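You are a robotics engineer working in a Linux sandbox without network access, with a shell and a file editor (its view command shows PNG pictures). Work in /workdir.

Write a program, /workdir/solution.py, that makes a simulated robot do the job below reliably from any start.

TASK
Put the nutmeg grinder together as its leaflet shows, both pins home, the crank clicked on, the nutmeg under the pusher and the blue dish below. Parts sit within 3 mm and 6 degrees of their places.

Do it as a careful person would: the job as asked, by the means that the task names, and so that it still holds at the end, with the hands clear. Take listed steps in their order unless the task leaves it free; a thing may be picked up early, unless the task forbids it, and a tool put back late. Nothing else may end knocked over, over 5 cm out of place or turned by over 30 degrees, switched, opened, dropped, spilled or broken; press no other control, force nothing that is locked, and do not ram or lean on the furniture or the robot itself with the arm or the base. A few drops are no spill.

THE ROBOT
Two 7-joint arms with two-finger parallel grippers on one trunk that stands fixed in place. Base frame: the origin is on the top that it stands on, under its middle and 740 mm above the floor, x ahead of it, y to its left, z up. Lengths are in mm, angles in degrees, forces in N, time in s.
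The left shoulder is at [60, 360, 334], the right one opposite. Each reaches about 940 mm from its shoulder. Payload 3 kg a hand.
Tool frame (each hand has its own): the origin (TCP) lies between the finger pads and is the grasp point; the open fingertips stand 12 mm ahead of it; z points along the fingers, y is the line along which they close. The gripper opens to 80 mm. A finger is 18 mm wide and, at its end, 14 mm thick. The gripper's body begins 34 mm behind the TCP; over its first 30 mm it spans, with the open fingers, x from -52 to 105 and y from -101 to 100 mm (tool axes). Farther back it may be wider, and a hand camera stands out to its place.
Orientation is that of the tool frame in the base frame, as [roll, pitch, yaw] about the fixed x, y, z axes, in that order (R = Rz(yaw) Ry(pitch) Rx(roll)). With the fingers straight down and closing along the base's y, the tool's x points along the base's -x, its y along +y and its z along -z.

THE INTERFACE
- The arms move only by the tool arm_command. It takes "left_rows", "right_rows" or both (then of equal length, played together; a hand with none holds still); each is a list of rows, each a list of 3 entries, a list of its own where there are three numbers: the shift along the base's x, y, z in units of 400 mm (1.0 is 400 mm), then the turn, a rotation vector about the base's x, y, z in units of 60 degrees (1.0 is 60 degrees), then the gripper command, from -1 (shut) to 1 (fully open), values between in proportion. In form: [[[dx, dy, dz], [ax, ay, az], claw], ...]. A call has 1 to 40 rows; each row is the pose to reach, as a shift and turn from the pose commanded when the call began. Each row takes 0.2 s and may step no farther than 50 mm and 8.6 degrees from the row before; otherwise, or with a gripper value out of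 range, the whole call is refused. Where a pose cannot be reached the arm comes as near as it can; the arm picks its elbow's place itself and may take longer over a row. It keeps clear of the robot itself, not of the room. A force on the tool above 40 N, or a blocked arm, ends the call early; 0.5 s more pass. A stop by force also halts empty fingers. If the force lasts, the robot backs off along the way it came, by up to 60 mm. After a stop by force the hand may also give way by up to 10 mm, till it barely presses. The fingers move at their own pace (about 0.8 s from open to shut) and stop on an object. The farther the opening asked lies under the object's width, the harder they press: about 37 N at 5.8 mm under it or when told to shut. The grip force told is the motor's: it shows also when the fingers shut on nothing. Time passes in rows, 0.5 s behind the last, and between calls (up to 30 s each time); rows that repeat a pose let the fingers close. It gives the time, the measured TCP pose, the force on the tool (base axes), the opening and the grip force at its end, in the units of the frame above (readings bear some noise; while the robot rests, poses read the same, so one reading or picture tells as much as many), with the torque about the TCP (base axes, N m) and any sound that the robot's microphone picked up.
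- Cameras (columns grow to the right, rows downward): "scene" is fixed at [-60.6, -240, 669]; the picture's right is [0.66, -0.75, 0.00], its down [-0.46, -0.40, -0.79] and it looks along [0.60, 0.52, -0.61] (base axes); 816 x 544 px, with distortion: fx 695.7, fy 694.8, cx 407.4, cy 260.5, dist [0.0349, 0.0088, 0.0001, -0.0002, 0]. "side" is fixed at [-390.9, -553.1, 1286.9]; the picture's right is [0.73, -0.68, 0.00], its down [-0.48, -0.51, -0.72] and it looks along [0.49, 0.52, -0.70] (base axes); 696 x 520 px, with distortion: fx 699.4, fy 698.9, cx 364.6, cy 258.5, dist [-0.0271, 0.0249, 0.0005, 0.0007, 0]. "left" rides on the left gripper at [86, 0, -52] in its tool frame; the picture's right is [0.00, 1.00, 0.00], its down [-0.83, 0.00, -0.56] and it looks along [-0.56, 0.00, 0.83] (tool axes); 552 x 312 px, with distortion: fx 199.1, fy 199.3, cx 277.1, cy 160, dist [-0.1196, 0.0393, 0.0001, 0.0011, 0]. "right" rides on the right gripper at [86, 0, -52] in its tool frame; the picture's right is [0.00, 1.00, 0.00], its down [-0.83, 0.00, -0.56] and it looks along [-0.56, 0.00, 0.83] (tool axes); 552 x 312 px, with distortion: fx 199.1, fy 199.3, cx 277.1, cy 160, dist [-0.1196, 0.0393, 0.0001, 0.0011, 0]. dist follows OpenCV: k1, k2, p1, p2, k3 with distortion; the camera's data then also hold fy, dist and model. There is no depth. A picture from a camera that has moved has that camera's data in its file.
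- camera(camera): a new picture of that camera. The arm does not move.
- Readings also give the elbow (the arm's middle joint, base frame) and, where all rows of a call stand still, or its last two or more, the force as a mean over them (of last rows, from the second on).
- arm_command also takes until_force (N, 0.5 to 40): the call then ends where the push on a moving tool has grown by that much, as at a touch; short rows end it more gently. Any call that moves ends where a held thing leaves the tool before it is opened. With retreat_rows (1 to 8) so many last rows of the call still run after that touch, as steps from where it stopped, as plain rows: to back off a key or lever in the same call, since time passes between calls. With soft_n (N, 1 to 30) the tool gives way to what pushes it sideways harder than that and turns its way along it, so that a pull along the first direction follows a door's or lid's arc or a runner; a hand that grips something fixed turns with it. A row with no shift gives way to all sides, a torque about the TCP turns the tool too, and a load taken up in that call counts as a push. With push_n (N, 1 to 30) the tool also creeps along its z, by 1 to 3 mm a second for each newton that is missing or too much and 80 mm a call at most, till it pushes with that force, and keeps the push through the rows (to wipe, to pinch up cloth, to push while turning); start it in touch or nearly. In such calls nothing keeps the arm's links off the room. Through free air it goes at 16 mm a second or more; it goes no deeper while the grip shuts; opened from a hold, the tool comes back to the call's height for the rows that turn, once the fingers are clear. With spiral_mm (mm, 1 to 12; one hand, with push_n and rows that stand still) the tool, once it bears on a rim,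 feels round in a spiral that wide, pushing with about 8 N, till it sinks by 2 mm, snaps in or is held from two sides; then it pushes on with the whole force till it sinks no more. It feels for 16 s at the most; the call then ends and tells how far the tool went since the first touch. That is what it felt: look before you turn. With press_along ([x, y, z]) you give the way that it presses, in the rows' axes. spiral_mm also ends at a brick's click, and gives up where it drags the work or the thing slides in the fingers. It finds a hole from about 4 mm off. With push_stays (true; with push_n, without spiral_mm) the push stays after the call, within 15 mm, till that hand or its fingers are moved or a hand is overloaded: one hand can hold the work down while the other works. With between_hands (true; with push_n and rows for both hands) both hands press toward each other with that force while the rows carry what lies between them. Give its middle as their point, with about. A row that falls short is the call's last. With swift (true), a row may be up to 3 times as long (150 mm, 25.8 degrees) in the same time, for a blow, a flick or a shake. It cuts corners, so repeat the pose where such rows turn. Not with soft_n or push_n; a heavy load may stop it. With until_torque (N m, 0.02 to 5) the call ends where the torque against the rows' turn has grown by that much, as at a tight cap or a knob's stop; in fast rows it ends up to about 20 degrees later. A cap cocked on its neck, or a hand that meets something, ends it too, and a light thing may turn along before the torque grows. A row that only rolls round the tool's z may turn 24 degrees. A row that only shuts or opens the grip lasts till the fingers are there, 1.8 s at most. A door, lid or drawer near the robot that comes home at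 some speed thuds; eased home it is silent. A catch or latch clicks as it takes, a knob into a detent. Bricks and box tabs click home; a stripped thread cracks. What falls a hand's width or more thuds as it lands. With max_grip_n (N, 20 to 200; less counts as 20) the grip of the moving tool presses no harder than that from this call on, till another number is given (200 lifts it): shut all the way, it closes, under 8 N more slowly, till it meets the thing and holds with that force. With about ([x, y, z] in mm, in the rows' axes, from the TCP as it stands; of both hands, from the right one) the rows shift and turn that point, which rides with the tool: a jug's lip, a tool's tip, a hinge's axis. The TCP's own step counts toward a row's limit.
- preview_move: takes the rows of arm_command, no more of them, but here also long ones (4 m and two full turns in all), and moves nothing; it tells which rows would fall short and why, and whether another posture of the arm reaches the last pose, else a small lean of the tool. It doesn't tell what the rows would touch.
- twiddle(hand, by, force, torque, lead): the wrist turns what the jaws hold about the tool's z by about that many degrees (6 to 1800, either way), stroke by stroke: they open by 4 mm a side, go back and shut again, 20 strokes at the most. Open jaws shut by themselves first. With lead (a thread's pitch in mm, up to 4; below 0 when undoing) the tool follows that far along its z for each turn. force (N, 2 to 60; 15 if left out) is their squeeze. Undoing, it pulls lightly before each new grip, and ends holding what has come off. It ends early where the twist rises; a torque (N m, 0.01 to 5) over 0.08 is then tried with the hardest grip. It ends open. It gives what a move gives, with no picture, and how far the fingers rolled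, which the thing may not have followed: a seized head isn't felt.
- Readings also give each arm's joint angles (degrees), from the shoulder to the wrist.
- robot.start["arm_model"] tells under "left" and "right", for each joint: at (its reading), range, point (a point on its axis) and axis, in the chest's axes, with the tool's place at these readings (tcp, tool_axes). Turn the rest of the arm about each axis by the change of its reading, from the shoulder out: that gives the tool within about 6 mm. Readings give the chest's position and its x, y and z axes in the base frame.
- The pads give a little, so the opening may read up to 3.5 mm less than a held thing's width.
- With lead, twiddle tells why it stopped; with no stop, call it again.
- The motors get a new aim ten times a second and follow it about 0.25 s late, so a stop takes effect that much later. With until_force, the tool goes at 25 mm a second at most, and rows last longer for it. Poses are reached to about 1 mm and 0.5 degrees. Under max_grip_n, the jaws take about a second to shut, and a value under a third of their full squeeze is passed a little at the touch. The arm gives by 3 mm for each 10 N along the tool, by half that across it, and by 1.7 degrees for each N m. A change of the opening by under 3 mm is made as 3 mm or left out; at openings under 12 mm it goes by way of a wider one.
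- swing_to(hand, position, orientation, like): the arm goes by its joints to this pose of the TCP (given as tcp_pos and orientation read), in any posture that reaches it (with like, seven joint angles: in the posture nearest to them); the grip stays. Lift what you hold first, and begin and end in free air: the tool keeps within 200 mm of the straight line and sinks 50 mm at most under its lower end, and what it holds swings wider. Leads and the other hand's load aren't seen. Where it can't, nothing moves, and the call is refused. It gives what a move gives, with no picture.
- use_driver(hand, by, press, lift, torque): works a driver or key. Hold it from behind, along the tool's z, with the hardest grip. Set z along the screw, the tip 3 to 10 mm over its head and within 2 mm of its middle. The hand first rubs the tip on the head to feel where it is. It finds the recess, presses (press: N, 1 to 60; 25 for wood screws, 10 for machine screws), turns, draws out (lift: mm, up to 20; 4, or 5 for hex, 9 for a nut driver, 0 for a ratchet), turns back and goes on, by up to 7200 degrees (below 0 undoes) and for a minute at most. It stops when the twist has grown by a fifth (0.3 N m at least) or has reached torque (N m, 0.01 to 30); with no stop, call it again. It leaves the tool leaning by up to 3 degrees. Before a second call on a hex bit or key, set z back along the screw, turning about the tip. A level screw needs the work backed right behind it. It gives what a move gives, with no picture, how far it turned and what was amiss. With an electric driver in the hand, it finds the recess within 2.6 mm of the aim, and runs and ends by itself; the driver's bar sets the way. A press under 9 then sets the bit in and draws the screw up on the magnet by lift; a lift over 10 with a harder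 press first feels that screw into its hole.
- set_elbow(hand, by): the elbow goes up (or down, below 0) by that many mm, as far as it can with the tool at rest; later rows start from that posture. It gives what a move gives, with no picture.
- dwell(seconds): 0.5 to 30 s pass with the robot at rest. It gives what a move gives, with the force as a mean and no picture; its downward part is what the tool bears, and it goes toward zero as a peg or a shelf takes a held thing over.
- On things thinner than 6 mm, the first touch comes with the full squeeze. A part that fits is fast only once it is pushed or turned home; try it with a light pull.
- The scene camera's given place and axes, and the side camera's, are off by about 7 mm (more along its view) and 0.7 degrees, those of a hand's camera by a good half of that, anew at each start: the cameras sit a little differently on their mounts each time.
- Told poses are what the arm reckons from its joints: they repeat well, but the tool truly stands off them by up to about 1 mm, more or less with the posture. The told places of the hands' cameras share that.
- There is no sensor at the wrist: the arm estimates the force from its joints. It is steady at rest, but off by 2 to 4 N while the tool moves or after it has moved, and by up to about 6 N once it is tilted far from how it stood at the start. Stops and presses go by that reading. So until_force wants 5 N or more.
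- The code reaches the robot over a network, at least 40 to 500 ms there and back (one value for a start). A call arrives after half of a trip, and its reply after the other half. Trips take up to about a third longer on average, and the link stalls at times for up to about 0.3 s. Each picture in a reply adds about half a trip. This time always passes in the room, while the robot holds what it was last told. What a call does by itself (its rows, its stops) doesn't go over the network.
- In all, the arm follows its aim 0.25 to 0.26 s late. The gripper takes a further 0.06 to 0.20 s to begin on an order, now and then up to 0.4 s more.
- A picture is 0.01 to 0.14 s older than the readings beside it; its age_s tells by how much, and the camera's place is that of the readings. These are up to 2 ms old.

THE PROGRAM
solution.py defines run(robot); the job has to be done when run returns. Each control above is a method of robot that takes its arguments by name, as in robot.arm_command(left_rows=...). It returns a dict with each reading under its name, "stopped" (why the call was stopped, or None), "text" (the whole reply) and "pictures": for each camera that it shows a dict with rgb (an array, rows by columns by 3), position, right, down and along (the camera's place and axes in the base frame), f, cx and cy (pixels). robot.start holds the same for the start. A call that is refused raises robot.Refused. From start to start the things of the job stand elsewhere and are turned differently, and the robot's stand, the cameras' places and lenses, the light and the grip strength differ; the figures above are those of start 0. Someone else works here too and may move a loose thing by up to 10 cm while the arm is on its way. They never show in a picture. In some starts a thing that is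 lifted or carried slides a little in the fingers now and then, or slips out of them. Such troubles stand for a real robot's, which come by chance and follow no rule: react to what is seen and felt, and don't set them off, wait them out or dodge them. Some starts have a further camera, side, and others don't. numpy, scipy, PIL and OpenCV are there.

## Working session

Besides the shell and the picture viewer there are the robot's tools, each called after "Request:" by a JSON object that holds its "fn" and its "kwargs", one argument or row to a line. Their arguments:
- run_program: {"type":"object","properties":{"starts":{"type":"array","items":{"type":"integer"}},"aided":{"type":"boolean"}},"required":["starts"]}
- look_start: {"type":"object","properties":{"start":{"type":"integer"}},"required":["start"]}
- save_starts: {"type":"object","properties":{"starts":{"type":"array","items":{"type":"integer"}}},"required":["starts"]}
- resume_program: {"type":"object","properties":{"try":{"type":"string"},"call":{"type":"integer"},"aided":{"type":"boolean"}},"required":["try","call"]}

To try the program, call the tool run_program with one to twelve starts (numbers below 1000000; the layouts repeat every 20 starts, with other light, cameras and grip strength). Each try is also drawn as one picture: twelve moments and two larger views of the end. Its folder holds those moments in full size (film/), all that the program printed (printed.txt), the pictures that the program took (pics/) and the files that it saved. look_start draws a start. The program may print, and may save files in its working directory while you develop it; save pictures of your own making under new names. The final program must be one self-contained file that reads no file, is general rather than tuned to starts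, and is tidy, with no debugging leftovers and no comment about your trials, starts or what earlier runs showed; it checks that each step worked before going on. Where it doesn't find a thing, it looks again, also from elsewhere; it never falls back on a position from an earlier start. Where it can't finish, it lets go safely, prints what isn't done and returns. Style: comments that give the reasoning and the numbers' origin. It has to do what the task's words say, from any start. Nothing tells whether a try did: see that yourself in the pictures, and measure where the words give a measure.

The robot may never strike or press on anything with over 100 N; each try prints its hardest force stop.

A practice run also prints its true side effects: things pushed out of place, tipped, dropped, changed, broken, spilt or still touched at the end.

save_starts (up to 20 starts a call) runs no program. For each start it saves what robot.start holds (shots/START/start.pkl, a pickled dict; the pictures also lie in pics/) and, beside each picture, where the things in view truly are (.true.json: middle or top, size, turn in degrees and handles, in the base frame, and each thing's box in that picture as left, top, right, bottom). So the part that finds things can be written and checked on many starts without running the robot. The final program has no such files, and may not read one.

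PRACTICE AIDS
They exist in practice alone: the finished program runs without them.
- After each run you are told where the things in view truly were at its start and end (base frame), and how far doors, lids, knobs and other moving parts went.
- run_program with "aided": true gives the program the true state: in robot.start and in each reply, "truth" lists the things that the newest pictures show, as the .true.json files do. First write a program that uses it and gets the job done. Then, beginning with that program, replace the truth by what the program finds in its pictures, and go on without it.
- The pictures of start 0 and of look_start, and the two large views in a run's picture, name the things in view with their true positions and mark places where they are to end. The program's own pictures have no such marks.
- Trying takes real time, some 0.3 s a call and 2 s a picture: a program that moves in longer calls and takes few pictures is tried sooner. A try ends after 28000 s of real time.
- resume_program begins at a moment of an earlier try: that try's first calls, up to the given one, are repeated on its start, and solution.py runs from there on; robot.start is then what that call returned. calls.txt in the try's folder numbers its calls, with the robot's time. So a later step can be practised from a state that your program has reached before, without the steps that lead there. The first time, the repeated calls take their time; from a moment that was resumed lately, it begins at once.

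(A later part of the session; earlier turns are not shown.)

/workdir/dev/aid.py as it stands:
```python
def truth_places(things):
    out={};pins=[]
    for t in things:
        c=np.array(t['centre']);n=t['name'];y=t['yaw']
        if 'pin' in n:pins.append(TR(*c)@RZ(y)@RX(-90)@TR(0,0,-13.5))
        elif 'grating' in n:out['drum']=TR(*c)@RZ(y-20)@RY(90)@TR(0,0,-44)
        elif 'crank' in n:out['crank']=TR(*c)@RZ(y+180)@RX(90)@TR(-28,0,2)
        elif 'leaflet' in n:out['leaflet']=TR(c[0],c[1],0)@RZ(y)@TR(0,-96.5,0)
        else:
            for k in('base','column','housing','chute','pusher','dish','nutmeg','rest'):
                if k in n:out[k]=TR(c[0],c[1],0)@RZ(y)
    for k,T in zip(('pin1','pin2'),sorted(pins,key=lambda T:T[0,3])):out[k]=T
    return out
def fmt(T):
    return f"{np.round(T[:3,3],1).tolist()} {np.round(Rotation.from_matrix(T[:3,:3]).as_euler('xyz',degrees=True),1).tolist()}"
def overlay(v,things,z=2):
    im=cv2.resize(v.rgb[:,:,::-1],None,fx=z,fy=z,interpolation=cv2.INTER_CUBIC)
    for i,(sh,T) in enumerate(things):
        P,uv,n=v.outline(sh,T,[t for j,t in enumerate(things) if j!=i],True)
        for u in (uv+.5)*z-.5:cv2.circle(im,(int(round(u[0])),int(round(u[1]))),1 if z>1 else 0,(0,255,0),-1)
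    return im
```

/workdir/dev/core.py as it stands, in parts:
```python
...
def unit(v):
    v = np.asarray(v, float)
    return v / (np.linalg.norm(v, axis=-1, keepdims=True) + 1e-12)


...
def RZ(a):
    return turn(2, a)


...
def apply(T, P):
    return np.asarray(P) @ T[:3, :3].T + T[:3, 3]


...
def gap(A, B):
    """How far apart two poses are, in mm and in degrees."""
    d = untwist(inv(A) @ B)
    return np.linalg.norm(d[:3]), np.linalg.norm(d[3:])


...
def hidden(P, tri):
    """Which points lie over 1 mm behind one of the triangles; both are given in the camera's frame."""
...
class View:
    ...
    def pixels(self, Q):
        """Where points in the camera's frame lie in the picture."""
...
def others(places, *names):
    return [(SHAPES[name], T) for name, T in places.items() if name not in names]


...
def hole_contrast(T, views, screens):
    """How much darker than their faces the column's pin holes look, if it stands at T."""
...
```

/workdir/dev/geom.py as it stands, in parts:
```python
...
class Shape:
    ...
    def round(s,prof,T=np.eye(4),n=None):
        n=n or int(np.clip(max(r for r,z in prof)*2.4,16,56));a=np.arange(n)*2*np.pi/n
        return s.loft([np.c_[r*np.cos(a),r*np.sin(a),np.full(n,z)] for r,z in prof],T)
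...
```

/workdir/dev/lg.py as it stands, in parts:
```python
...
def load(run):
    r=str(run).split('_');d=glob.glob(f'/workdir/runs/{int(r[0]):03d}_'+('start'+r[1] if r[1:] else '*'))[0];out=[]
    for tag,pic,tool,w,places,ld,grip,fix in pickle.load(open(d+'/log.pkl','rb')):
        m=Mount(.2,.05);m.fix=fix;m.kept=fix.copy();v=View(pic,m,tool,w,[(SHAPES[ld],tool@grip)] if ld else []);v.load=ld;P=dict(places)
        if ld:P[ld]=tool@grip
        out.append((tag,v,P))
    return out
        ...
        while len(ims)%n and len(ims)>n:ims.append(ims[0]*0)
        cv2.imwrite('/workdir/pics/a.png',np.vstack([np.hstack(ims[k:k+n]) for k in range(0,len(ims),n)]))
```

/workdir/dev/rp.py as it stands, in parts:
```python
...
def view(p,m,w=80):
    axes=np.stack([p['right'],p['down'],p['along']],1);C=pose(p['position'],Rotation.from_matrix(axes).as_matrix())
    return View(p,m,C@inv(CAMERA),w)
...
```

```bash
cd /workdir; cat src/e_vision.py; cat src/g_arm.py
```

```text
# ---------------------------------------------------------------------------
# Seeing: the parts' edges are drawn into pictures, and poses are moved till they lie on the edges there
# ---------------------------------------------------------------------------


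def hidden(P, tri):
    """Which points lie over 1 mm behind one of the triangles; both are given in the camera's frame."""
    a, b, c = tri[:, 0], tri[:, 1], tri[:, 2]
    n = np.cross(b - a, c - a)
    depth = (n * a).sum(1)
    a, b, c, n, depth = (v[depth < 0] for v in (a, b, c, n, depth))
    Q = P - unit(P)
    inside = (Q @ np.cross(a, b).T <= 0) & (Q @ np.cross(b, c).T <= 0) & (Q @ np.cross(c, a).T <= 0)
    return (inside & (Q @ n.T < depth)).any(1)


def facing(edges, eye):
    """Which edge points may show from an eye in their own frame: those on the outline, and sharp ones."""
    sight = unit(eye - edges[:, :3])
    one, two = (edges[:, 6:9] * sight).sum(1), (edges[:, 9:12] * sight).sum(1)
    return ((one > 0) != (two > 0)) | ((edges[:, 12] > 0) & (np.maximum(one, two) > 0.1))


def sharpness(image):
    """How much steeper the strongest edges are than in a copy blurred by 1.5 pixels; 1.7 for an average camera."""
    grey = image.mean(2)
    fine, coarse = (np.hypot(cv2.Sobel(a, -1, 1, 0), cv2.Sobel(a, -1, 0, 1))
                    for a in (grey, cv2.GaussianBlur(grey, (0, 0), 1.5)))
    strongest = fine >= np.quantile(fine, 0.99)
    return (fine[strongest].sum() + 1) / (coarse[strongest].sum() + 1)


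class Mount:
    """How far a camera sits off its told place, how well that is known, and how sharp its pictures are."""

    def __init__(self, mm=4.0, degrees=0.5):    # a hand camera's errors as the robot's description gives them
        self.fix = np.zeros(6)
        self.kept = np.zeros(6)
        self.weight = self.at_first = np.diag(1 / np.array([mm, mm, 2 * mm, degrees, degrees, degrees]) ** 2)
        self.sharpness = []     # of each of its pictures

    def forget(self):
        """Makes ready for a fit to the same pictures again, which must not count twice."""
        self.kept, self.weight = np.zeros(6), self.at_first


class View:
    """A hand's picture with its camera, the tool's pose, the fingers' opening and what they hold."""

    def __init__(self, picture, mount, tool, width, load=()):
        axes = np.stack([picture["right"], picture["down"], picture["along"]], 1)
        self.told = pose(picture["position"], Rotation.from_matrix(axes).as_matrix())
        self.mount, self.tool, self.width = mount, tool, width
        self.own = np.zeros(6)      # what this picture alone is off by, as the arm is in this posture
        self.f = np.array([picture["f"], picture.get("fy", picture["f"])])
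        self.c = np.array([picture["cx"], picture["cy"]])
        self.dist = np.array(picture.get("dist", np.zeros(5)), float)
        self.rgb = np.asarray(picture["rgb"])
        self.size = np.array(self.rgb.shape[1::-1])
        self.image = cv2.GaussianBlur(self.rgb.astype(np.float32), (0, 0), 0.6)
        mount.sharpness.append(sharpness(self.image))
        self.fingers = [(finger_shape(width), tool)]
        # What rides with the hand must not be mistaken for things in the room, so a margin round it is left out.
        self.free = np.pad(np.ones(self.size[::-1] - 4, np.uint8), 2)
        for shape, T in [*self.fingers, *load]:
            for corners in self.pixels(apply(inv(self.T) @ T, shape.tri)):
                cv2.fillConvexPoly(self.free, corners.astype(np.int32), 0)
        self.free = cv2.erode(self.free, np.ones((11, 11)))

    @property
    def T(self):
        return self.told @ twist(self.mount.fix + self.own)

    def pixels(self, Q):
        """Where points in the camera's frame lie in the picture."""
        z = np.maximum(Q[..., 2], 1e-3)
        x, y = np.clip(Q[..., 0] / z, -3, 3), np.clip(Q[..., 1] / z, -3, 3)
        k1, k2, p1, p2, k3 = self.dist
        r2 = x * x + y * y
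        g = 1 + r2 * (k1 + r2 * (k2 + r2 * k3))
        return np.stack([x * g + 2 * p1 * x * y + p2 * (r2 + 2 * x * x),
                         y * g + p1 * (r2 + 2 * y * y) + 2 * p2 * x * y], -1) * self.f + self.c

    def outline(self, shape, T, others=(), held=False):
        """The edge points of a shape that show: in its frame, in the picture, and the way across each."""
        to_camera = inv(self.T)
        C, e = to_camera @ T, shape.edges
        Q = apply(C, e[:, :3])
        uv = self.pixels(Q)
        inside = (Q[:, 2] > 20) & (uv > 3).all(1) & (uv < self.size - 4).all(1)
        i = np.nonzero(inside & facing(e, inv(C)[:3, 3]))[0]
        i = i[held | (self.free[uv[i, 1].astype(int), uv[i, 0].astype(int)] > 0)]
        for other, S in [(shape, T), *self.fingers, *others]:
            if len(i):
                tri = apply(to_camera @ S, other.tri)
                corners = self.pixels(tri.reshape(-1, 3))
                k = ((uv[i] > corners.min(0) - 3) & (uv[i] < corners.max(0) + 3)).all(1)
                if k.any():
                    k[k] = hidden(Q[i[k]], tri)
                    i = i[~k]
        along = unit(self.pixels(Q[i] + 0.5 * e[i, 3:6] @ C[:3, :3].T) - uv[i])
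        return e[i, :3], uv[i], np.c_[-along[:, 1], along[:, 0]]

    def profiles(self, uv, across, span):
        """The colour's change across each edge point, every half pixel: as it is, and evened for brightness."""
        steps = np.arange(-span - 0.5, span + 0.51, 0.5)
        colour = 0
        for aside in (-1, 0, 1):
            X = (uv + aside * across[:, ::-1] * [1, -1])[:, None] + across[:, None] * steps[:, None]
            X = X.astype(np.float32)
            colour = colour + cv2.remap(self.image, X[..., 0], X[..., 1], cv2.INTER_CUBIC,
                                        borderMode=cv2.BORDER_REPLICATE) / 3
        raw = np.linalg.norm(colour[:, 2:] - colour[:, :-2], axis=2)
        return steps[1:-1], raw, raw * np.sqrt(100 / (np.abs(colour[:, 1:-1]).mean(2) + 10))

    def match(self, uv, across, reach, near):
        """How far the picture's edge lies from each point, and the weight of that finding.

        Single points would snap to the wrong one of two close edges, so the whole outline first votes
        on a common shift of up to `reach` pixels; each point then takes the edge `near` that."""
        steps, raw, strength = self.profiles(uv, across, reach + 2 * near + 0.5)
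        rows, voted = np.arange(len(uv)), np.zeros(len(uv))
        if reach:
            shifts = np.mgrid[-reach:reach + 0.1:0.5, -reach:reach + 0.1:0.5].reshape(2, -1)
            shifts = shifts[:, np.hypot(*shifts) <= reach]
            at = np.rint((across @ shifts - steps[0]) * 2).astype(int)
            votes = (strength / (strength + 10))[rows[:, None], at].sum(0)
            voted = across @ shifts[:, (votes * (1 - 0.1 * (np.hypot(*shifts) / reach) ** 2)).argmax()]
        before, top, after = raw[:, :-2], raw[:, 1:-1], raw[:, 2:]
        steps, strength = steps[1:-1], strength[:, 1:-1]
        peak = (top > before) & (top >= after) & (strength > 2)
        j = (peak * np.minimum(strength, 25) ** 0.7 * np.exp(-0.5 * ((steps - voted[:, None]) / near) ** 2)).argmax(1)
        before, top, after, peak, strength = (v[rows, j] for v in (before, top, after, peak, strength))
        offset = steps[j] + 0.25 * (before - after) / np.minimum(before - 2 * top + after, -1e-6)
        weight = peak * strength / (strength + 6) / (1 + ((offset - voted) / near) ** 2) ** 2
        # All weights grow in step with a camera's sharpness; that is taken out, so one set of limits serves any.
        return np.where(peak, offset, 0), weight * 1.7 / np.median(self.mount.sharpness)


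class Body:
    """Parts that move as one in a fit. `sigma` tells how far (mm, degrees) it may lie from T along and
    about the axes of `axes`; 0 fixes it. With `held`, poses are given in the tool frame."""

    def __init__(self, parts, T, sigma, axes=EYE4, held=False):
        self.parts, self.start, self.axes, self.held = parts, T, axes, held
        self.weight = 1 / np.maximum(np.array(sigma, float), 1e-4) ** 2
        self.move = np.zeros(6)
        self.score, self.points, self.spread = 0.0, 0, np.array(sigma, float)

    @property
    def T(self):
        return self.start @ self.axes @ twist(self.move) @ inv(self.axes)

    def seen_from(self, view):
        return view.tool @ self.T if self.held else self.T


# Errors of neighbouring edge points go together, so each counts as if it were 1.5 pixels unsure.
PIXEL_WEIGHT = 1 / 1.5 ** 2
# From posture to posture the told tool pose is off by some tenths of a mm.
POSTURE_WEIGHT = 1 / np.array([0.25, 0.25, 0.25, 0.05, 0.05, 0.05]) ** 2
FINE = ((0, 1.5), (0, 1.0), (0, 1.0))


def fit(bodies, views, reaches=(4, 2), screens=(), learn=False):
    """Moves bodies, and camera mounts as far as they are unsure, till the edges agree (Gauss-Newton).

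    `screens` are further things that may hide them. With `learn`, the mounts keep what was found."""
    mounts = list({id(v.mount): v.mount for v in views}.values())
    items = bodies + mounts + views
    at = {id(item): np.arange(6) + 6 * k for k, item in enumerate(items)}
    for reach, near in [(r, 1.5) for r in reaches] + list(FINE):
        H, g = np.zeros((6 * len(items),) * 2), np.zeros(6 * len(items))
        for body in bodies:
            body.score, body.points = 0.0, 0
        for view in views:
            shown = [(body, SHAPES[name], body.seen_from(view) @ S) for body in bodies for name, S in body.parts]
            for body in bodies:
                found = [(T, *view.outline(shape, T, [*(s[1:] for s in shown if s[2] is not T), *screens], body.held))
                         for owner, shape, T in shown if owner is body]
                if sum(len(f[1]) for f in found) < 8:
                    continue
                W = np.vstack([apply(T, P) for T, P, _, _ in found])
                uv, across = np.vstack([f[2] for f in found]), np.vstack([f[3] for f in found])
                offset, weight = view.match(uv, across, reach, near)
                body.score += weight.sum()
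                body.points += len(weight)
                camera, frame = view.T, body.seen_from(view) @ body.axes
                Q = apply(inv(camera), W)
                G = np.stack([((view.pixels(Q + 0.01 * d) - uv) * across).sum(1) / 0.01 for d in np.eye(3)], 1)
                by_camera = -np.c_[G, np.radians(np.cross(Q, G))]
                G = G @ camera[:3, :3].T @ frame[:3, :3]
                by_body = np.c_[G, np.radians(np.cross(apply(inv(frame), W), G))]
                J = np.c_[by_body, by_camera, by_camera]
                k = np.r_[at[id(body)], at[id(view.mount)], at[id(view)]]
                H[np.ix_(k, k)] += J.T @ (J * weight[:, None]) * PIXEL_WEIGHT
                g[k] += J.T @ (weight * offset) * PIXEL_WEIGHT
        priors = ([(np.diag(b.weight), b.move) for b in bodies] + [(m.weight, m.fix - m.kept) for m in mounts]
                  + [(np.diag(POSTURE_WEIGHT), v.own) for v in views])
        for item, (weight, value) in zip(items, priors):
            H[np.ix_(at[id(item)], at[id(item)])] += weight
            g[at[id(item)]] -= weight @ value
        unsure = np.linalg.inv(H)
        step = unsure @ g
        for item, value in zip(items, [b.move for b in bodies] + [m.fix for m in mounts] + [v.own for v in views]):
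            value += step[at[id(item)]]
    for body in bodies:
        body.score /= max(body.points, 1)
        body.spread = np.sqrt(np.diag(unsure)[at[id(body)]])
    for mount in mounts:
        if learn:
            mount.kept, mount.weight = mount.fix.copy(), np.linalg.inv(unsure[np.ix_(at[id(mount)], at[id(mount)])])
        mount.fix = mount.kept.copy()
    for view in views:
        view.own[:] = 0


# ---------------------------------------------------------------------------
# Moving an arm
# ---------------------------------------------------------------------------


SLIDE = 20.0    # mm that a part may slide before it leaves the fingers: the length of their pads


class Trouble(Exception):
    """A step did not work; the text says what was seen or felt."""


class Arm:
    def __init__(self, job, hand, parking):
        self.job, self.robot, self.hand = job, job.robot, hand
        self.chain = Chain(self.robot.start, hand)
        self.mount = Mount()
        self.opening = 80.0                 # what the fingers were last told
        self.load, self.grip = None, None   # the part in the hand, and its pose in the tool frame
        self.taken, self.held_width = None, 0.0     # that pose and the opening when it was gripped
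        self.source = None                  # where it lay before
        self.marks, self.slid = None, False     # its edges in the last picture, and whether they have ever moved
        self.daring = 0.0                   # how much of the margins a plan may use up
        self.swivels = (0,)                 # how far aside a plan may turn the elbow to take a part
        self.swivel = 0                     # how far aside it is now
        self.parking, self.parked = parking, self.chain.solve(parking)[0][0]
        self.other = None
        self.barred = []                    # poses that looked reachable, but are not

    def read(self, what):
        return np.array(self.job.reply[self.hand + "_" + what], float)

    @property
    def T(self):
        rotation = Rotation.from_euler("xyz", self.read("orientation"), degrees=True)
        return pose(self.read("tcp_pos"), rotation.as_matrix())

    @property
    def width(self):
        return float(self.read("width"))

    def force(self):
        key = "mean force" if self.hand + "_mean force" in self.job.reply else "ft_force"
        return self.read(key)

    def row(self, shift, spin):
        return [(shift / 400).tolist(), (spin / 60).tolist(), self.opening / 40 - 1]

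    def as_rows(self, poses):
        """Rows through poses. They count from the pose as it reads, so a steady sag drops out."""
        now = self.T
        return {self.hand + "_rows": [self.row(T[:3, 3] - now[:3, 3], untwist(T @ inv(now))[3:]) for T in poses]}

    def rows(self, poses, opening=None, **options):
        self.opening = self.opening if opening is None else float(np.clip(opening, 0, 80))
        return self.job.call("arm_command", **self.as_rows(poses), **options)

    def step(self, shift, spin=np.zeros(3)):
        """Rows for a small move. Under load they must count from the pose as commanded, not as it reads."""
        return {self.hand + "_rows": [self.row(shift, spin)] * 3}

    def check_load(self):
        if self.load and (self.width < self.held_width - 6 or "left the tool" in str(self.job.reply["stopped"])):
            name, self.load = self.load, None
            self.job.places[name] = self.T @ self.grip
            self.job.lost.add(name)
            raise Trouble(f"the {name} slipped out of the fingers")

    def load_balls(self):
        """The part in the hand. One that has slid may hang lower."""
        if self.load:
            lower = inv(self.T) @ shifted(self.T @ self.grip, -UP * SLIDE)
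            return np.vstack([load_balls(self.load, T) for T in [self.grip] + [lower] * self.slid])
        return None

    def follow(self, poses, opening=None):
        """Runs through poses in free air, and makes sure that it got there."""
        while poses:
            now = self.T
            # The arm shares a turn of the hand out among its joints, so its elbow is seen to every 70 degrees.
            n = next((k for k, T in enumerate(poses[:38]) if k and gap(now, T)[1] > 70), min(len(poses), 38))
            piece, poses = poses[:n], poses[n:]
            reply = self.rows(line(now, piece[0], 45, 8) + piece[1:], opening)
            self.check_load()
            if reply["stopped"] or gap(self.T, piece[-1])[0] > 8:
                self.barred.append((poses or piece)[-1])
                why = reply["stopped"] or "out of reach"
                raise Trouble(f"the {self.hand} arm did not get where it was sent ({why})")
            self.tidy_elbow()

    def move(self, T, step=20.0, opening=None):
        self.follow(line(self.T, T, step), opening)

    def settle(self, T):
        """Takes out what a move left of its error."""
        for _ in range(2):
            mm, degrees = gap(self.T, T)
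            if mm > 0.25 or degrees > 0.15:
                self.rows(line(self.T, T, 5) + [T])

    def fingers(self, opening, **options):
        self.rows([self.T] * 2, opening, **options)
        for _ in range(4):
            before = self.width
            self.rows([self.T])
            if abs(self.width - before) < 0.3:
                break

    def push(self, way, length, force, step=1.5):
        """Goes up to `length` along `way` till the push has grown by `force`; tells whether it touched."""
        now = self.T
        reply = self.rows(line(now, shifted(now, way * length), max(step, length / 38)), until_force=force)
        self.check_load()
        return bool(reply["stopped"])

    def feel_to(self, T, way=None, force=12):
        """Feels its way to T, along the fingers or another `way`; tells whether it got there. In some postures the
        force reading jumps while the arm moves, so only a second stop at the same place counts."""
        way = T[:3, 2] if way is None else way
        left = (T - self.T)[:3, 3] @ way
        while left > 4 and self.push(way, left - 3, force, 4):
            before, left = left, (T - self.T)[:3, 3] @ way
            dbg("   stop", round(left, 1), self.force().round(1))
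            if before - left < 1.5:
                return False
        self.settle(T)
        return True

    def tidy_elbow(self):
        """The arm lets its elbow drift aside; the plans, and the room to the wall, count on it on top."""
        (q,), (room,) = self.chain.solve(self.T)
        if not self.swivel and room > 0 and np.linalg.norm(self.chain.frames(q)[0][:3, 3] - self.read("elbow")) > 35:
            self.job.call("set_elbow", hand=self.hand, by=100)

    def reaches(self, T):
        """Asks the robot, which keeps a wider berth of itself in places, whether a pose can be had."""
        self.other.park()
        first, last = self.chain.solve([self.T, T])[0]
        way = list(self.chain.frames(np.linspace(first, last, 8)[1:-1])[3]) + [T]
        if "no clear posture" in self.job.call("preview_move", **self.as_rows(way))["text"]:
            self.barred.append(T)
            dbg("  barred", self.hand, fmt(T))
            return False
        return True

    def look(self):
        reply = self.job.call("camera", camera=self.hand)
        dbg_look(self, reply)
        load = [(SHAPES[self.load], self.T @ self.grip)] if self.load else []
        return View(reply["pictures"][self.hand], self.mount, self.T, self.width, load)

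    def links(self, q):
        elbow, fore, wrist, _ = self.chain.frames(q)
        shoulder = elbow @ TR(-CRANKED, 0, -UPPER) @ RZ(-self.chain.sign * q[..., 2])
        return np.concatenate([placed(shoulder, SHOULDER), placed(elbow, ELBOW), placed(fore, FOREARM),
                               placed(wrist, WRIST_LINK)], -2)

    def pedestals(self):
        """Both arms' fixed feet and the camera mast between them, as they measure in the pictures, with the
        berth that the robot keeps of them."""
        feet = [(pose(arm.chain.shoulder * [1, 1, 0] + [0, 0, z]), np.array([r, r, h]), True)
                for arm, radius in ((self, 78), (self.other, 87)) for r, z, h in ((90, 30, 30), (radius, 200, 200))]
        between = (self.chain.shoulder + self.other.chain.shoulder) / 2
        return feet + [(pose(between), np.array([60, 60, 600]), True)]

    def as_solids(self, q=None):
        """This arm as something that the other may hit."""
        q = self.read("joint angles") if q is None else q
        tool = self.chain.frames(q)[3]
        balls = [(pose(b[:3]), np.full(3, b[3]), True) for b in self.links(q)]
        return balls + [(tool @ TR(0, 0, -80), np.array([32, 104, 46]), False),
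                        (tool @ TR(70, 0, -65), np.array([38, 22, 32]), False),
                        (tool @ TR(0, 0, -11), np.array([11, 60, 23]), False),
                        (tool @ TR(0, 0, -140), np.array([75, 75, 30]), True)]

    def hand_clearance(self, tool, width, solids, extra=None, far=40.0, fingers=1.0):
        """Air (mm, beyond the margins) between the hand at each pose and the solids. That at the fingers
        counts `fingers` times."""
        hand = HAND if extra is None else np.vstack([HAND, extra])
        return np.minimum(distance(placed(tool, hand), solids + self.pedestals(), far),
                          fingers * distance(placed(tool, finger_balls(width)), solids, far / fingers))

    def clearance(self, q, width, solids, extra=None, far=40.0, fingers=1.0):
        """The same for the whole arm in each posture."""
        return np.minimum(self.hand_clearance(self.chain.frames(q)[3], width, solids, extra, far, fingers),
                          distance(self.links(q), solids, far))

    def can_be_at(self, T, load=True):
        """Whether the arm reaches a pose, and touches nothing there (with its load, if that counts)."""
        q, room = self.chain.solve(T)
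        solids = solids_of(self.job.places, but=[self.load]) + self.other.as_solids()
        return room[0] > 0 and self.clearance(q, self.width, solids, self.load_balls() if load else None)[0] > -3

    def way_to(self, T, opening=None, swivel=0):
        """Postures that lead to T and keep clear of all that is known, straight in the joints if that will do."""
        solids = solids_of(self.job.places, but=[self.load]) + self.other.as_solids()
        width = self.width if self.load or opening is None else max(self.width, opening)
        load = self.load_balls()
        (first,), (room,) = self.chain.solve(self.T)
        if self.swivel or room < -10:
            first = self.read("joint angles")
        (last,), (room,) = self.chain.solve(T, swivel)
        ends = self.clearance(np.array([first, last]), width, solids, load)

        def postures(way):
            return np.vstack([np.linspace(a, b, int(np.abs(b - a).max() / 2.5) + 2)[1:] for a, b in zip(way, way[1:])])

        def is_clear(q, air):
            # Near its ends, a way needs no more air than they have themselves.
            P = self.chain.frames(np.vstack([first, q]))[3][:, :3, 3]
            wanted = np.minimum.reduce([np.full(len(q), air),
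                                        ends[0] - 1 + air / 100 * np.linalg.norm(P[1:] - P[0], axis=1),
                                        ends[1] - 1 + air / 100 * np.linalg.norm(P[1:] - P[-1], axis=1)])
            return all((self.clearance(q[k::4], width, solids, load, air + 1) >= wanted[k::4]).all()
                       for k in (2, 0, 1, 3) if len(q) > k)

        for air, tries in ((15, 30), (8, 120), (3, 300), (1, 0)) if room > 0 and ends[1] > -3 else ():
            for q in map(postures, self.ways(first, last, swivel, tries)):
                if is_clear(q, air):
                    dbg("   way", self.hand, air, len(q)) if air < 15 else None
                    return q
        dbg("   no way", self.hand, round(room, 1), ends.round(1), first.round(), last.round(), self.read("joint angles").round())
        return None

    def go(self, way, T, opening=None, swivel=0):
        """Goes through postures to T. Rows leave the posture to the arm, so to and from an odd one it goes by its
        joints, 15 degrees at a time."""
        poses = list(self.chain.frames(way)[3][:-1]) + [T]
        if not (swivel or self.swivel):
            return self.follow(thinned(self.T, poses, 25 if self.load else 40), opening)
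        self.swivel = swivel or self.swivel
        self.rows([self.T], opening)
        for q, S in list(zip(way, poses))[::-6][::-1]:
            self.swing(S, q)
        self.swivel = swivel

    def swing(self, T, q):
        reply = self.job.call("swing_to", hand=self.hand, position=T[:3, 3].tolist(), like=q.tolist(),
                              orientation=Rotation.from_matrix(T[:3, :3]).as_euler("xyz", degrees=True).tolist())
        dbg("   swing", q.round(), (self.read("joint angles") - q).round(), np.round(gap(self.T, T), 1), reply["time"])
        self.check_load()
        if reply["stopped"] or np.abs(self.read("joint angles") - q)[3:].max() > 25:
            raise Trouble(f"the {self.hand} arm did not get into its posture")

    def travel(self, T, opening=None, swivel=0):
        way = self.way_to(T, opening, swivel)
        if way is None:
            self.barred.append(T)
            raise Trouble(f"the {self.hand} arm finds no clear way")
        self.go(way, T, opening, swivel)

    def look_from(self, poses):
        """A list with one picture, from the first of the poses that can be got to; or an empty one."""
        self.other.park()
        for T in poses:
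            way = self.way_to(T, 80) if self.can_be_at(T) else None
            if way is not None:
                self.go(way, T, None if self.load else 80)
                return [self.look()]
        return []

    def come_over(self, T):
        """Brings the load to a pose or, if there is room, so far above it that a slide on the way does no harm."""
        self.other.park()
        high = shifted(T, UP * SLIDE)
        self.travel(high if self.can_be_at(high) else T)

    def park(self):
        """The other arm's plans count on this one's whole posture, so that is put right, too."""
        if gap(self.T, self.parking)[0] > 20:
            self.travel(self.parking)
            if np.abs(self.read("joint angles") - self.parked).max() > 6:
                with suppress(self.robot.Refused):
                    self.swing(self.parking, self.parked)

    def ways(self, first, last, swivel, tries):
        """Ways in the joints: the straight one, then over the top, then by random postures; short ones first."""
        def exits(q, swivel):
            T = self.chain.frames(q)[3]
            poses = [shifted(T @ TR(0, 0, -back), UP * up) for up in ((15, 30, 45, 90) if swivel else (50, 110, 180))
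                     for back in (0, 50)]
            found, room = self.chain.solve(poses, swivel)
            lifts = [[]] + [[p] for p, r in zip(found, room) if r > JOINT_ROOM and np.abs(p - q).max() < 60]
            # From a corner close to its foot, the arm may first have to swing round that as it is.
            swings = (50, 75, -50) if swivel or tries > 200 else ()
            return lifts + [way + [[q, *way][-1] + a * np.eye(7)[0]] for way in lifts for a in swings]

        plain = [[first, *a, *b[::-1], last] for a in exits(first, self.swivel) for b in exits(last, swivel)]
        yield from sorted(plain, key=lambda way: np.abs(np.diff(way, axis=0)[:, :6]).max(1).sum() + len(way))
        dice, (low, high) = np.random.default_rng(tries), self.chain.limits.T
        for k in range(tries):
            # Leaning the upper arm back and opening the elbow lifts the hand and hardly tilts it.
            spread, lift = np.array([1, 1, 0, 1, 1, 1, 2]) * (4 + 25 * k / tries), np.array([0, -12, 0, 0, 0, 12, 0])
            vias = [first + (last - first) * t + dice.normal(size=7) * spread + lift
                    for t in np.sort(dice.random(1 + k % 2))]
            yield [first, *np.clip(vias, low + JOINT_ROOM, high - JOINT_ROOM), last]


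def thinned(start, poses, step):
    """As few of the poses as keep each row within `step` mm and 7 degrees."""
    kept = [start]
    for before, T in zip([start] + poses, poses):
        mm, degrees = gap(kept[-1], T)
        if (mm > step or degrees > 7) and before is not kept[-1]:
            kept += line(kept[-1], before, step, 7)
    return kept[1:] + line(kept[-1], poses[-1], step, 7)
```

```bash
cd /workdir/dev; export OMP_NUM_THREADS=1 OPENBLAS_NUM_THREADS=1; cat > t80.py <<'E'
from lg import *
L=load('68_68')
T=L[46][2]['column']
ims=[]
for i in (0,1,2,3,4,5,6,7,8,46,53):
    tag,v,P=L[i]
    C=P['column'] if i==53 else T
    if i==53:C=L[54][2]['column']
    print(i,[round(hole_contrast(C@RZ(a),[v],[]),3) for a in (0,90)], np.round(gap(v.T,C)[0]))
    Q=apply(inv(v.T)@C,[[0,0,40]]);u,w=v.pixels(Q)[0].astype(int)
    im=np.pad(v.rgb[:,:,::-1],((80,80),(80,80),(0,0)))
    if 0<u<552 and 0<w<312:
        c=cv2.resize(im[w+20:w+140,u+20:u+140],None,fx=2.6,fy=2.6,interpolation=cv2.INTER_CUBIC);cv2.putText(c,str(i),(5,20),0,.6,(255,0,255),2);ims.append(c)
print([round(hole_contrast(T@RZ(a),[L[i][1] for i in (6,7,8)],[]),3) for a in (0,90)])
while len(ims)%4:ims.append(ims[0]*0)
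cv2.imwrite('/workdir/pics/a.png',np.vstack([np.hstack(ims[k:k+4]) for k in range(0,len(ims),4)]))
E
python3 t80.py
```

```text
0 [np.float64(-0.002), np.float64(0.272)] 465.0
1 [0.0, 0.0] 536.0
2 [0.0, 0.0] 632.0
3 [0.0, 0.0] 601.0
4 [np.float64(0.024), 0.0] 449.0
5 [np.float64(0.006), np.float64(-0.021)] 373.0
6 [np.float64(0.013), 0.0] 274.0
7 [np.float64(0.002), 0.0] 237.0
8 [np.float64(0.007), 0.0] 234.0
46 [0.0, 0.0] 193.0
53 [0.0, 0.0] 193.0
[np.float64(0.009), 0.0]
```

View /workdir/pics/a.png

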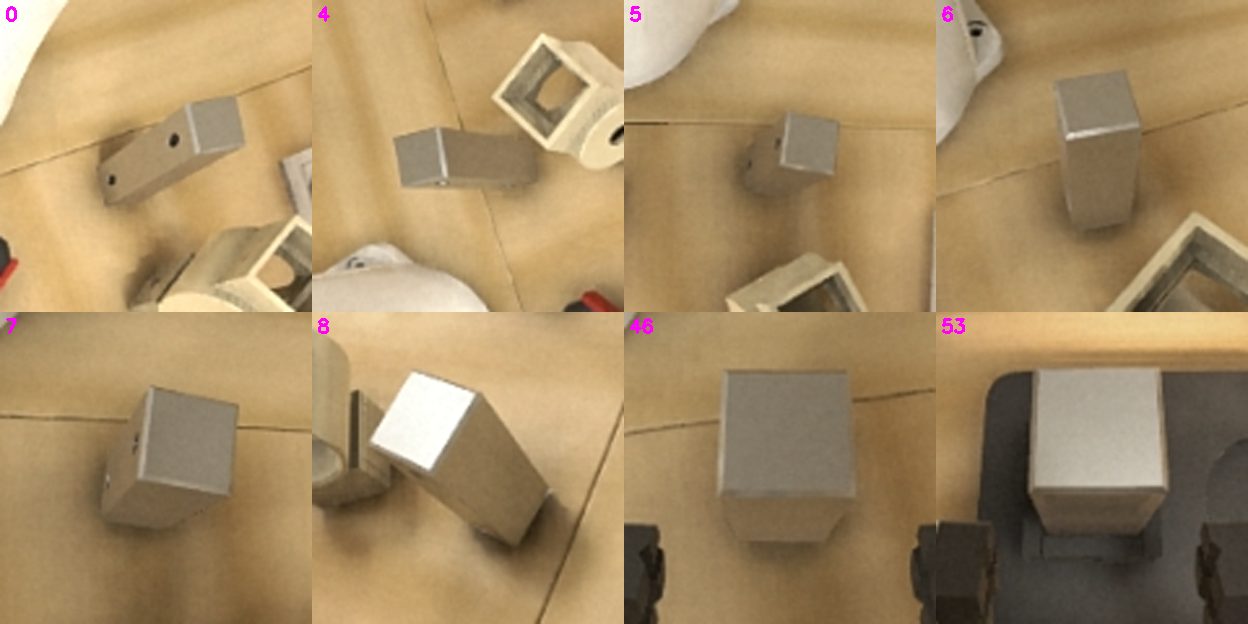

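```bash
cd /workdir/dev; export OMP_NUM_THREADS=1 OPENBLAS_NUM_THREADS=1; cat > t81.py <<'E'
from lg import *
import os
spots = np.array([[0, 0, 0]] + [[r * x, 0, r * z] for r in (1, 7) for x, z in ((1, 0), (-1, 0), (0, 1), (0, -1))])
def each(T,view,screens):
    to_camera = inv(view.T);out=[]
    for side in (1, -1):
        for z in (12.7, 66.8):
            Q = apply(to_camera @ T, spots + [0, side * 14.8, z])
            squarely = -side * unit(Q[0]) @ (to_camera @ T)[:3, 1]
            u, v = np.clip(view.pixels(Q), 0, view.size - 1).T.astype(np.float32)
            if (squarely > 0.1 and Q[0,2]>20 and view.free[v.astype(int), u.astype(int)].all()
                    and not any(hidden(Q[:1], apply(to_camera @ S, shape.tri))[0] for shape, S in screens)):
                grey = cv2.remap(view.image, u[None], v[None], cv2.INTER_LINEAR)[0].mean(1)
                out.append((squarely,Q[0,2],1 - grey[:5].mean() / grey[5:].mean(),z))
    return out
R=[]
for d in sorted(glob.glob('/workdir/runs/06[238]_*')):
    run=os.path.basename(d).replace('start','')
    if run=='068_68':continue
    L=load(run)
    k=next(i for i,l in enumerate(L) if l[0].split(' ',1)[1].startswith('take'))
    P=L[k][2];fix={id(0):None}
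    fixl=L[k][1].mount.fix
    for i,(tag,v,Pi) in enumerate(L):
        if i<k-3:
            v.mount.fix=L[k-4][1].mount.fix.copy();PP=P
        elif i>k and v.load!='column' and 'take pin2' not in tag:PP=Pi
        else:continue
        if 'take hous' in tag and PP['column'][2,3]>5:break
        for a in (0,90):
            for e in each(PP['column']@RZ(a),v,others(PP,'column')):R.append((a,*e,PP['column'][2,3]>5,int(run[4:]),i))
R=np.array(R,float);np.save('/tmp/holes.npy',R)
for inb in (0,1):
  for lo,hi in ((.1,.2),(.2,.3),(.3,.5),(.5,1)):
    for dl,dh in ((0,200),(200,300),(300,450),(450,900)):
        m=(R[:,1]>=lo)&(R[:,1]<hi)&(R[:,2]>=dl)&(R[:,2]<dh)&(R[:,5]==inb)
        s=''
        for a in (0,90):
            c=R[m&(R[:,0]==a),3]
            s+=f' | {a} n={len(c)} '+(str(np.quantile(c,[0,.05,.5,.95,1]).round(2)) if len(c) else '')
        print(inb,lo,dl,s)
E
python3 t81.py
```

```text
0 0.1 0  | 0 n=8 [-0.48 -0.32  0.14  0.46  0.51] | 90 n=9 [-0.01 -0.01  0.    0.04  0.04]
0 0.1 200  | 0 n=26 [-0.08 -0.07  0.06  0.15  0.16] | 90 n=31 [-0.09 -0.03  0.02  0.03  0.05]
0 0.1 300  | 0 n=20 [-0.09 -0.07  0.03  0.08  0.09] | 90 n=30 [-0.03 -0.02  0.    0.03  0.03]
0 0.1 450  | 0 n=0  | 90 n=0 
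0 0.2 0  | 0 n=8 [0.07 0.07 0.2  0.28 0.31] | 90 n=16 [-0.02 -0.02 -0.01  0.01  0.01]
0 0.2 200  | 0 n=32 [-0.    0.02  0.11  0.28  0.33] | 90 n=20 [-0.   -0.    0.02  0.04  0.05]
0 0.2 300  | 0 n=31 [-0.28 -0.12  0.06  0.23  0.26] | 90 n=23 [-0.04 -0.01  0.    0.02  0.02]
0 0.2 450  | 0 n=0  | 90 n=0 
0 0.3 0  | 0 n=22 [0.18 0.3  0.56 0.87 0.88] | 90 n=8 [-0.01 -0.01 -0.    0.    0.  ]
0 0.3 200  | 0 n=52 [0.05 0.08 0.29 0.56 0.7 ] | 90 n=48 [-0.02 -0.01  0.01  0.04  0.05]
0 0.3 300  | 0 n=43 [-0.07 -0.02  0.19  0.42  0.48] | 90 n=40 [-0.02 -0.02  0.    0.03  0.21]
0 0.3 450  | 0 n=0  | 90 n=0 
0 0.5 0  | 0 n=23 [0.33 0.35 0.66 0.8  0.82] | 90 n=25 [-0.03 -0.03 -0.    0.01  0.02]
0 0.5 200  | 0 n=54 [0.24 0.39 0.54 0.77 0.85] | 90 n=69 [-0.05 -0.03 -0.    0.02  0.06]
0 0.5 300  | 0 n=29 [0.22 0.23 0.37 0.62 0.69] | 90 n=23 [-0.03 -0.02 -0.01  0.01  0.02]
0 0.5 450  | 0 n=0  | 90 n=0 
1 0.1 0  | 0 n=4 [-0.86 -0.81 -0.45 -0.04  0.02] | 90 n=5 [0.04 0.04 0.09 0.14 0.14]
1 0.1 200  | 0 n=0  | 90 n=0 
1 0.1 300  | 0 n=0  | 90 n=0 
1 0.1 450  | 0 n=0  | 90 n=0 
1 0.2 0  | 0 n=11 [-0.7  -0.67 -0.25 -0.02  0.01] | 90 n=2 [0.05 0.05 0.05 0.06 0.06]
1 0.2 200  | 0 n=0  | 90 n=0 
1 0.2 300  | 0 n=0  | 90 n=0 
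1 0.2 450  | 0 n=0  | 90 n=0 
1 0.3 0  | 0 n=19 [-0.47 -0.19  0.25  0.42  0.46] | 90 n=3 [-0.05 -0.04  0.02  0.02  0.02]
1 0.3 200  | 0 n=0  | 90 n=0 
1 0.3 300  | 0 n=0  | 90 n=1 [0.08 0.08 0.08 0.08 0.08]
1 0.3 450  | 0 n=0  | 90 n=0 
1 0.5 0  | 0 n=75 [0.34 0.43 0.6  0.74 0.82] | 90 n=5 [-0.01 -0.   -0.    0.    0.  ]
1 0.5 200  | 0 n=1 [0.39 0.39 0.39 0.39 0.39] | 90 n=2 [-0.03 -0.03 -0.    0.03  0.03]
1 0.5 300  | 0 n=0  | 90 n=0 
1 0.5 450  | 0 n=0  | 90 n=0 
```

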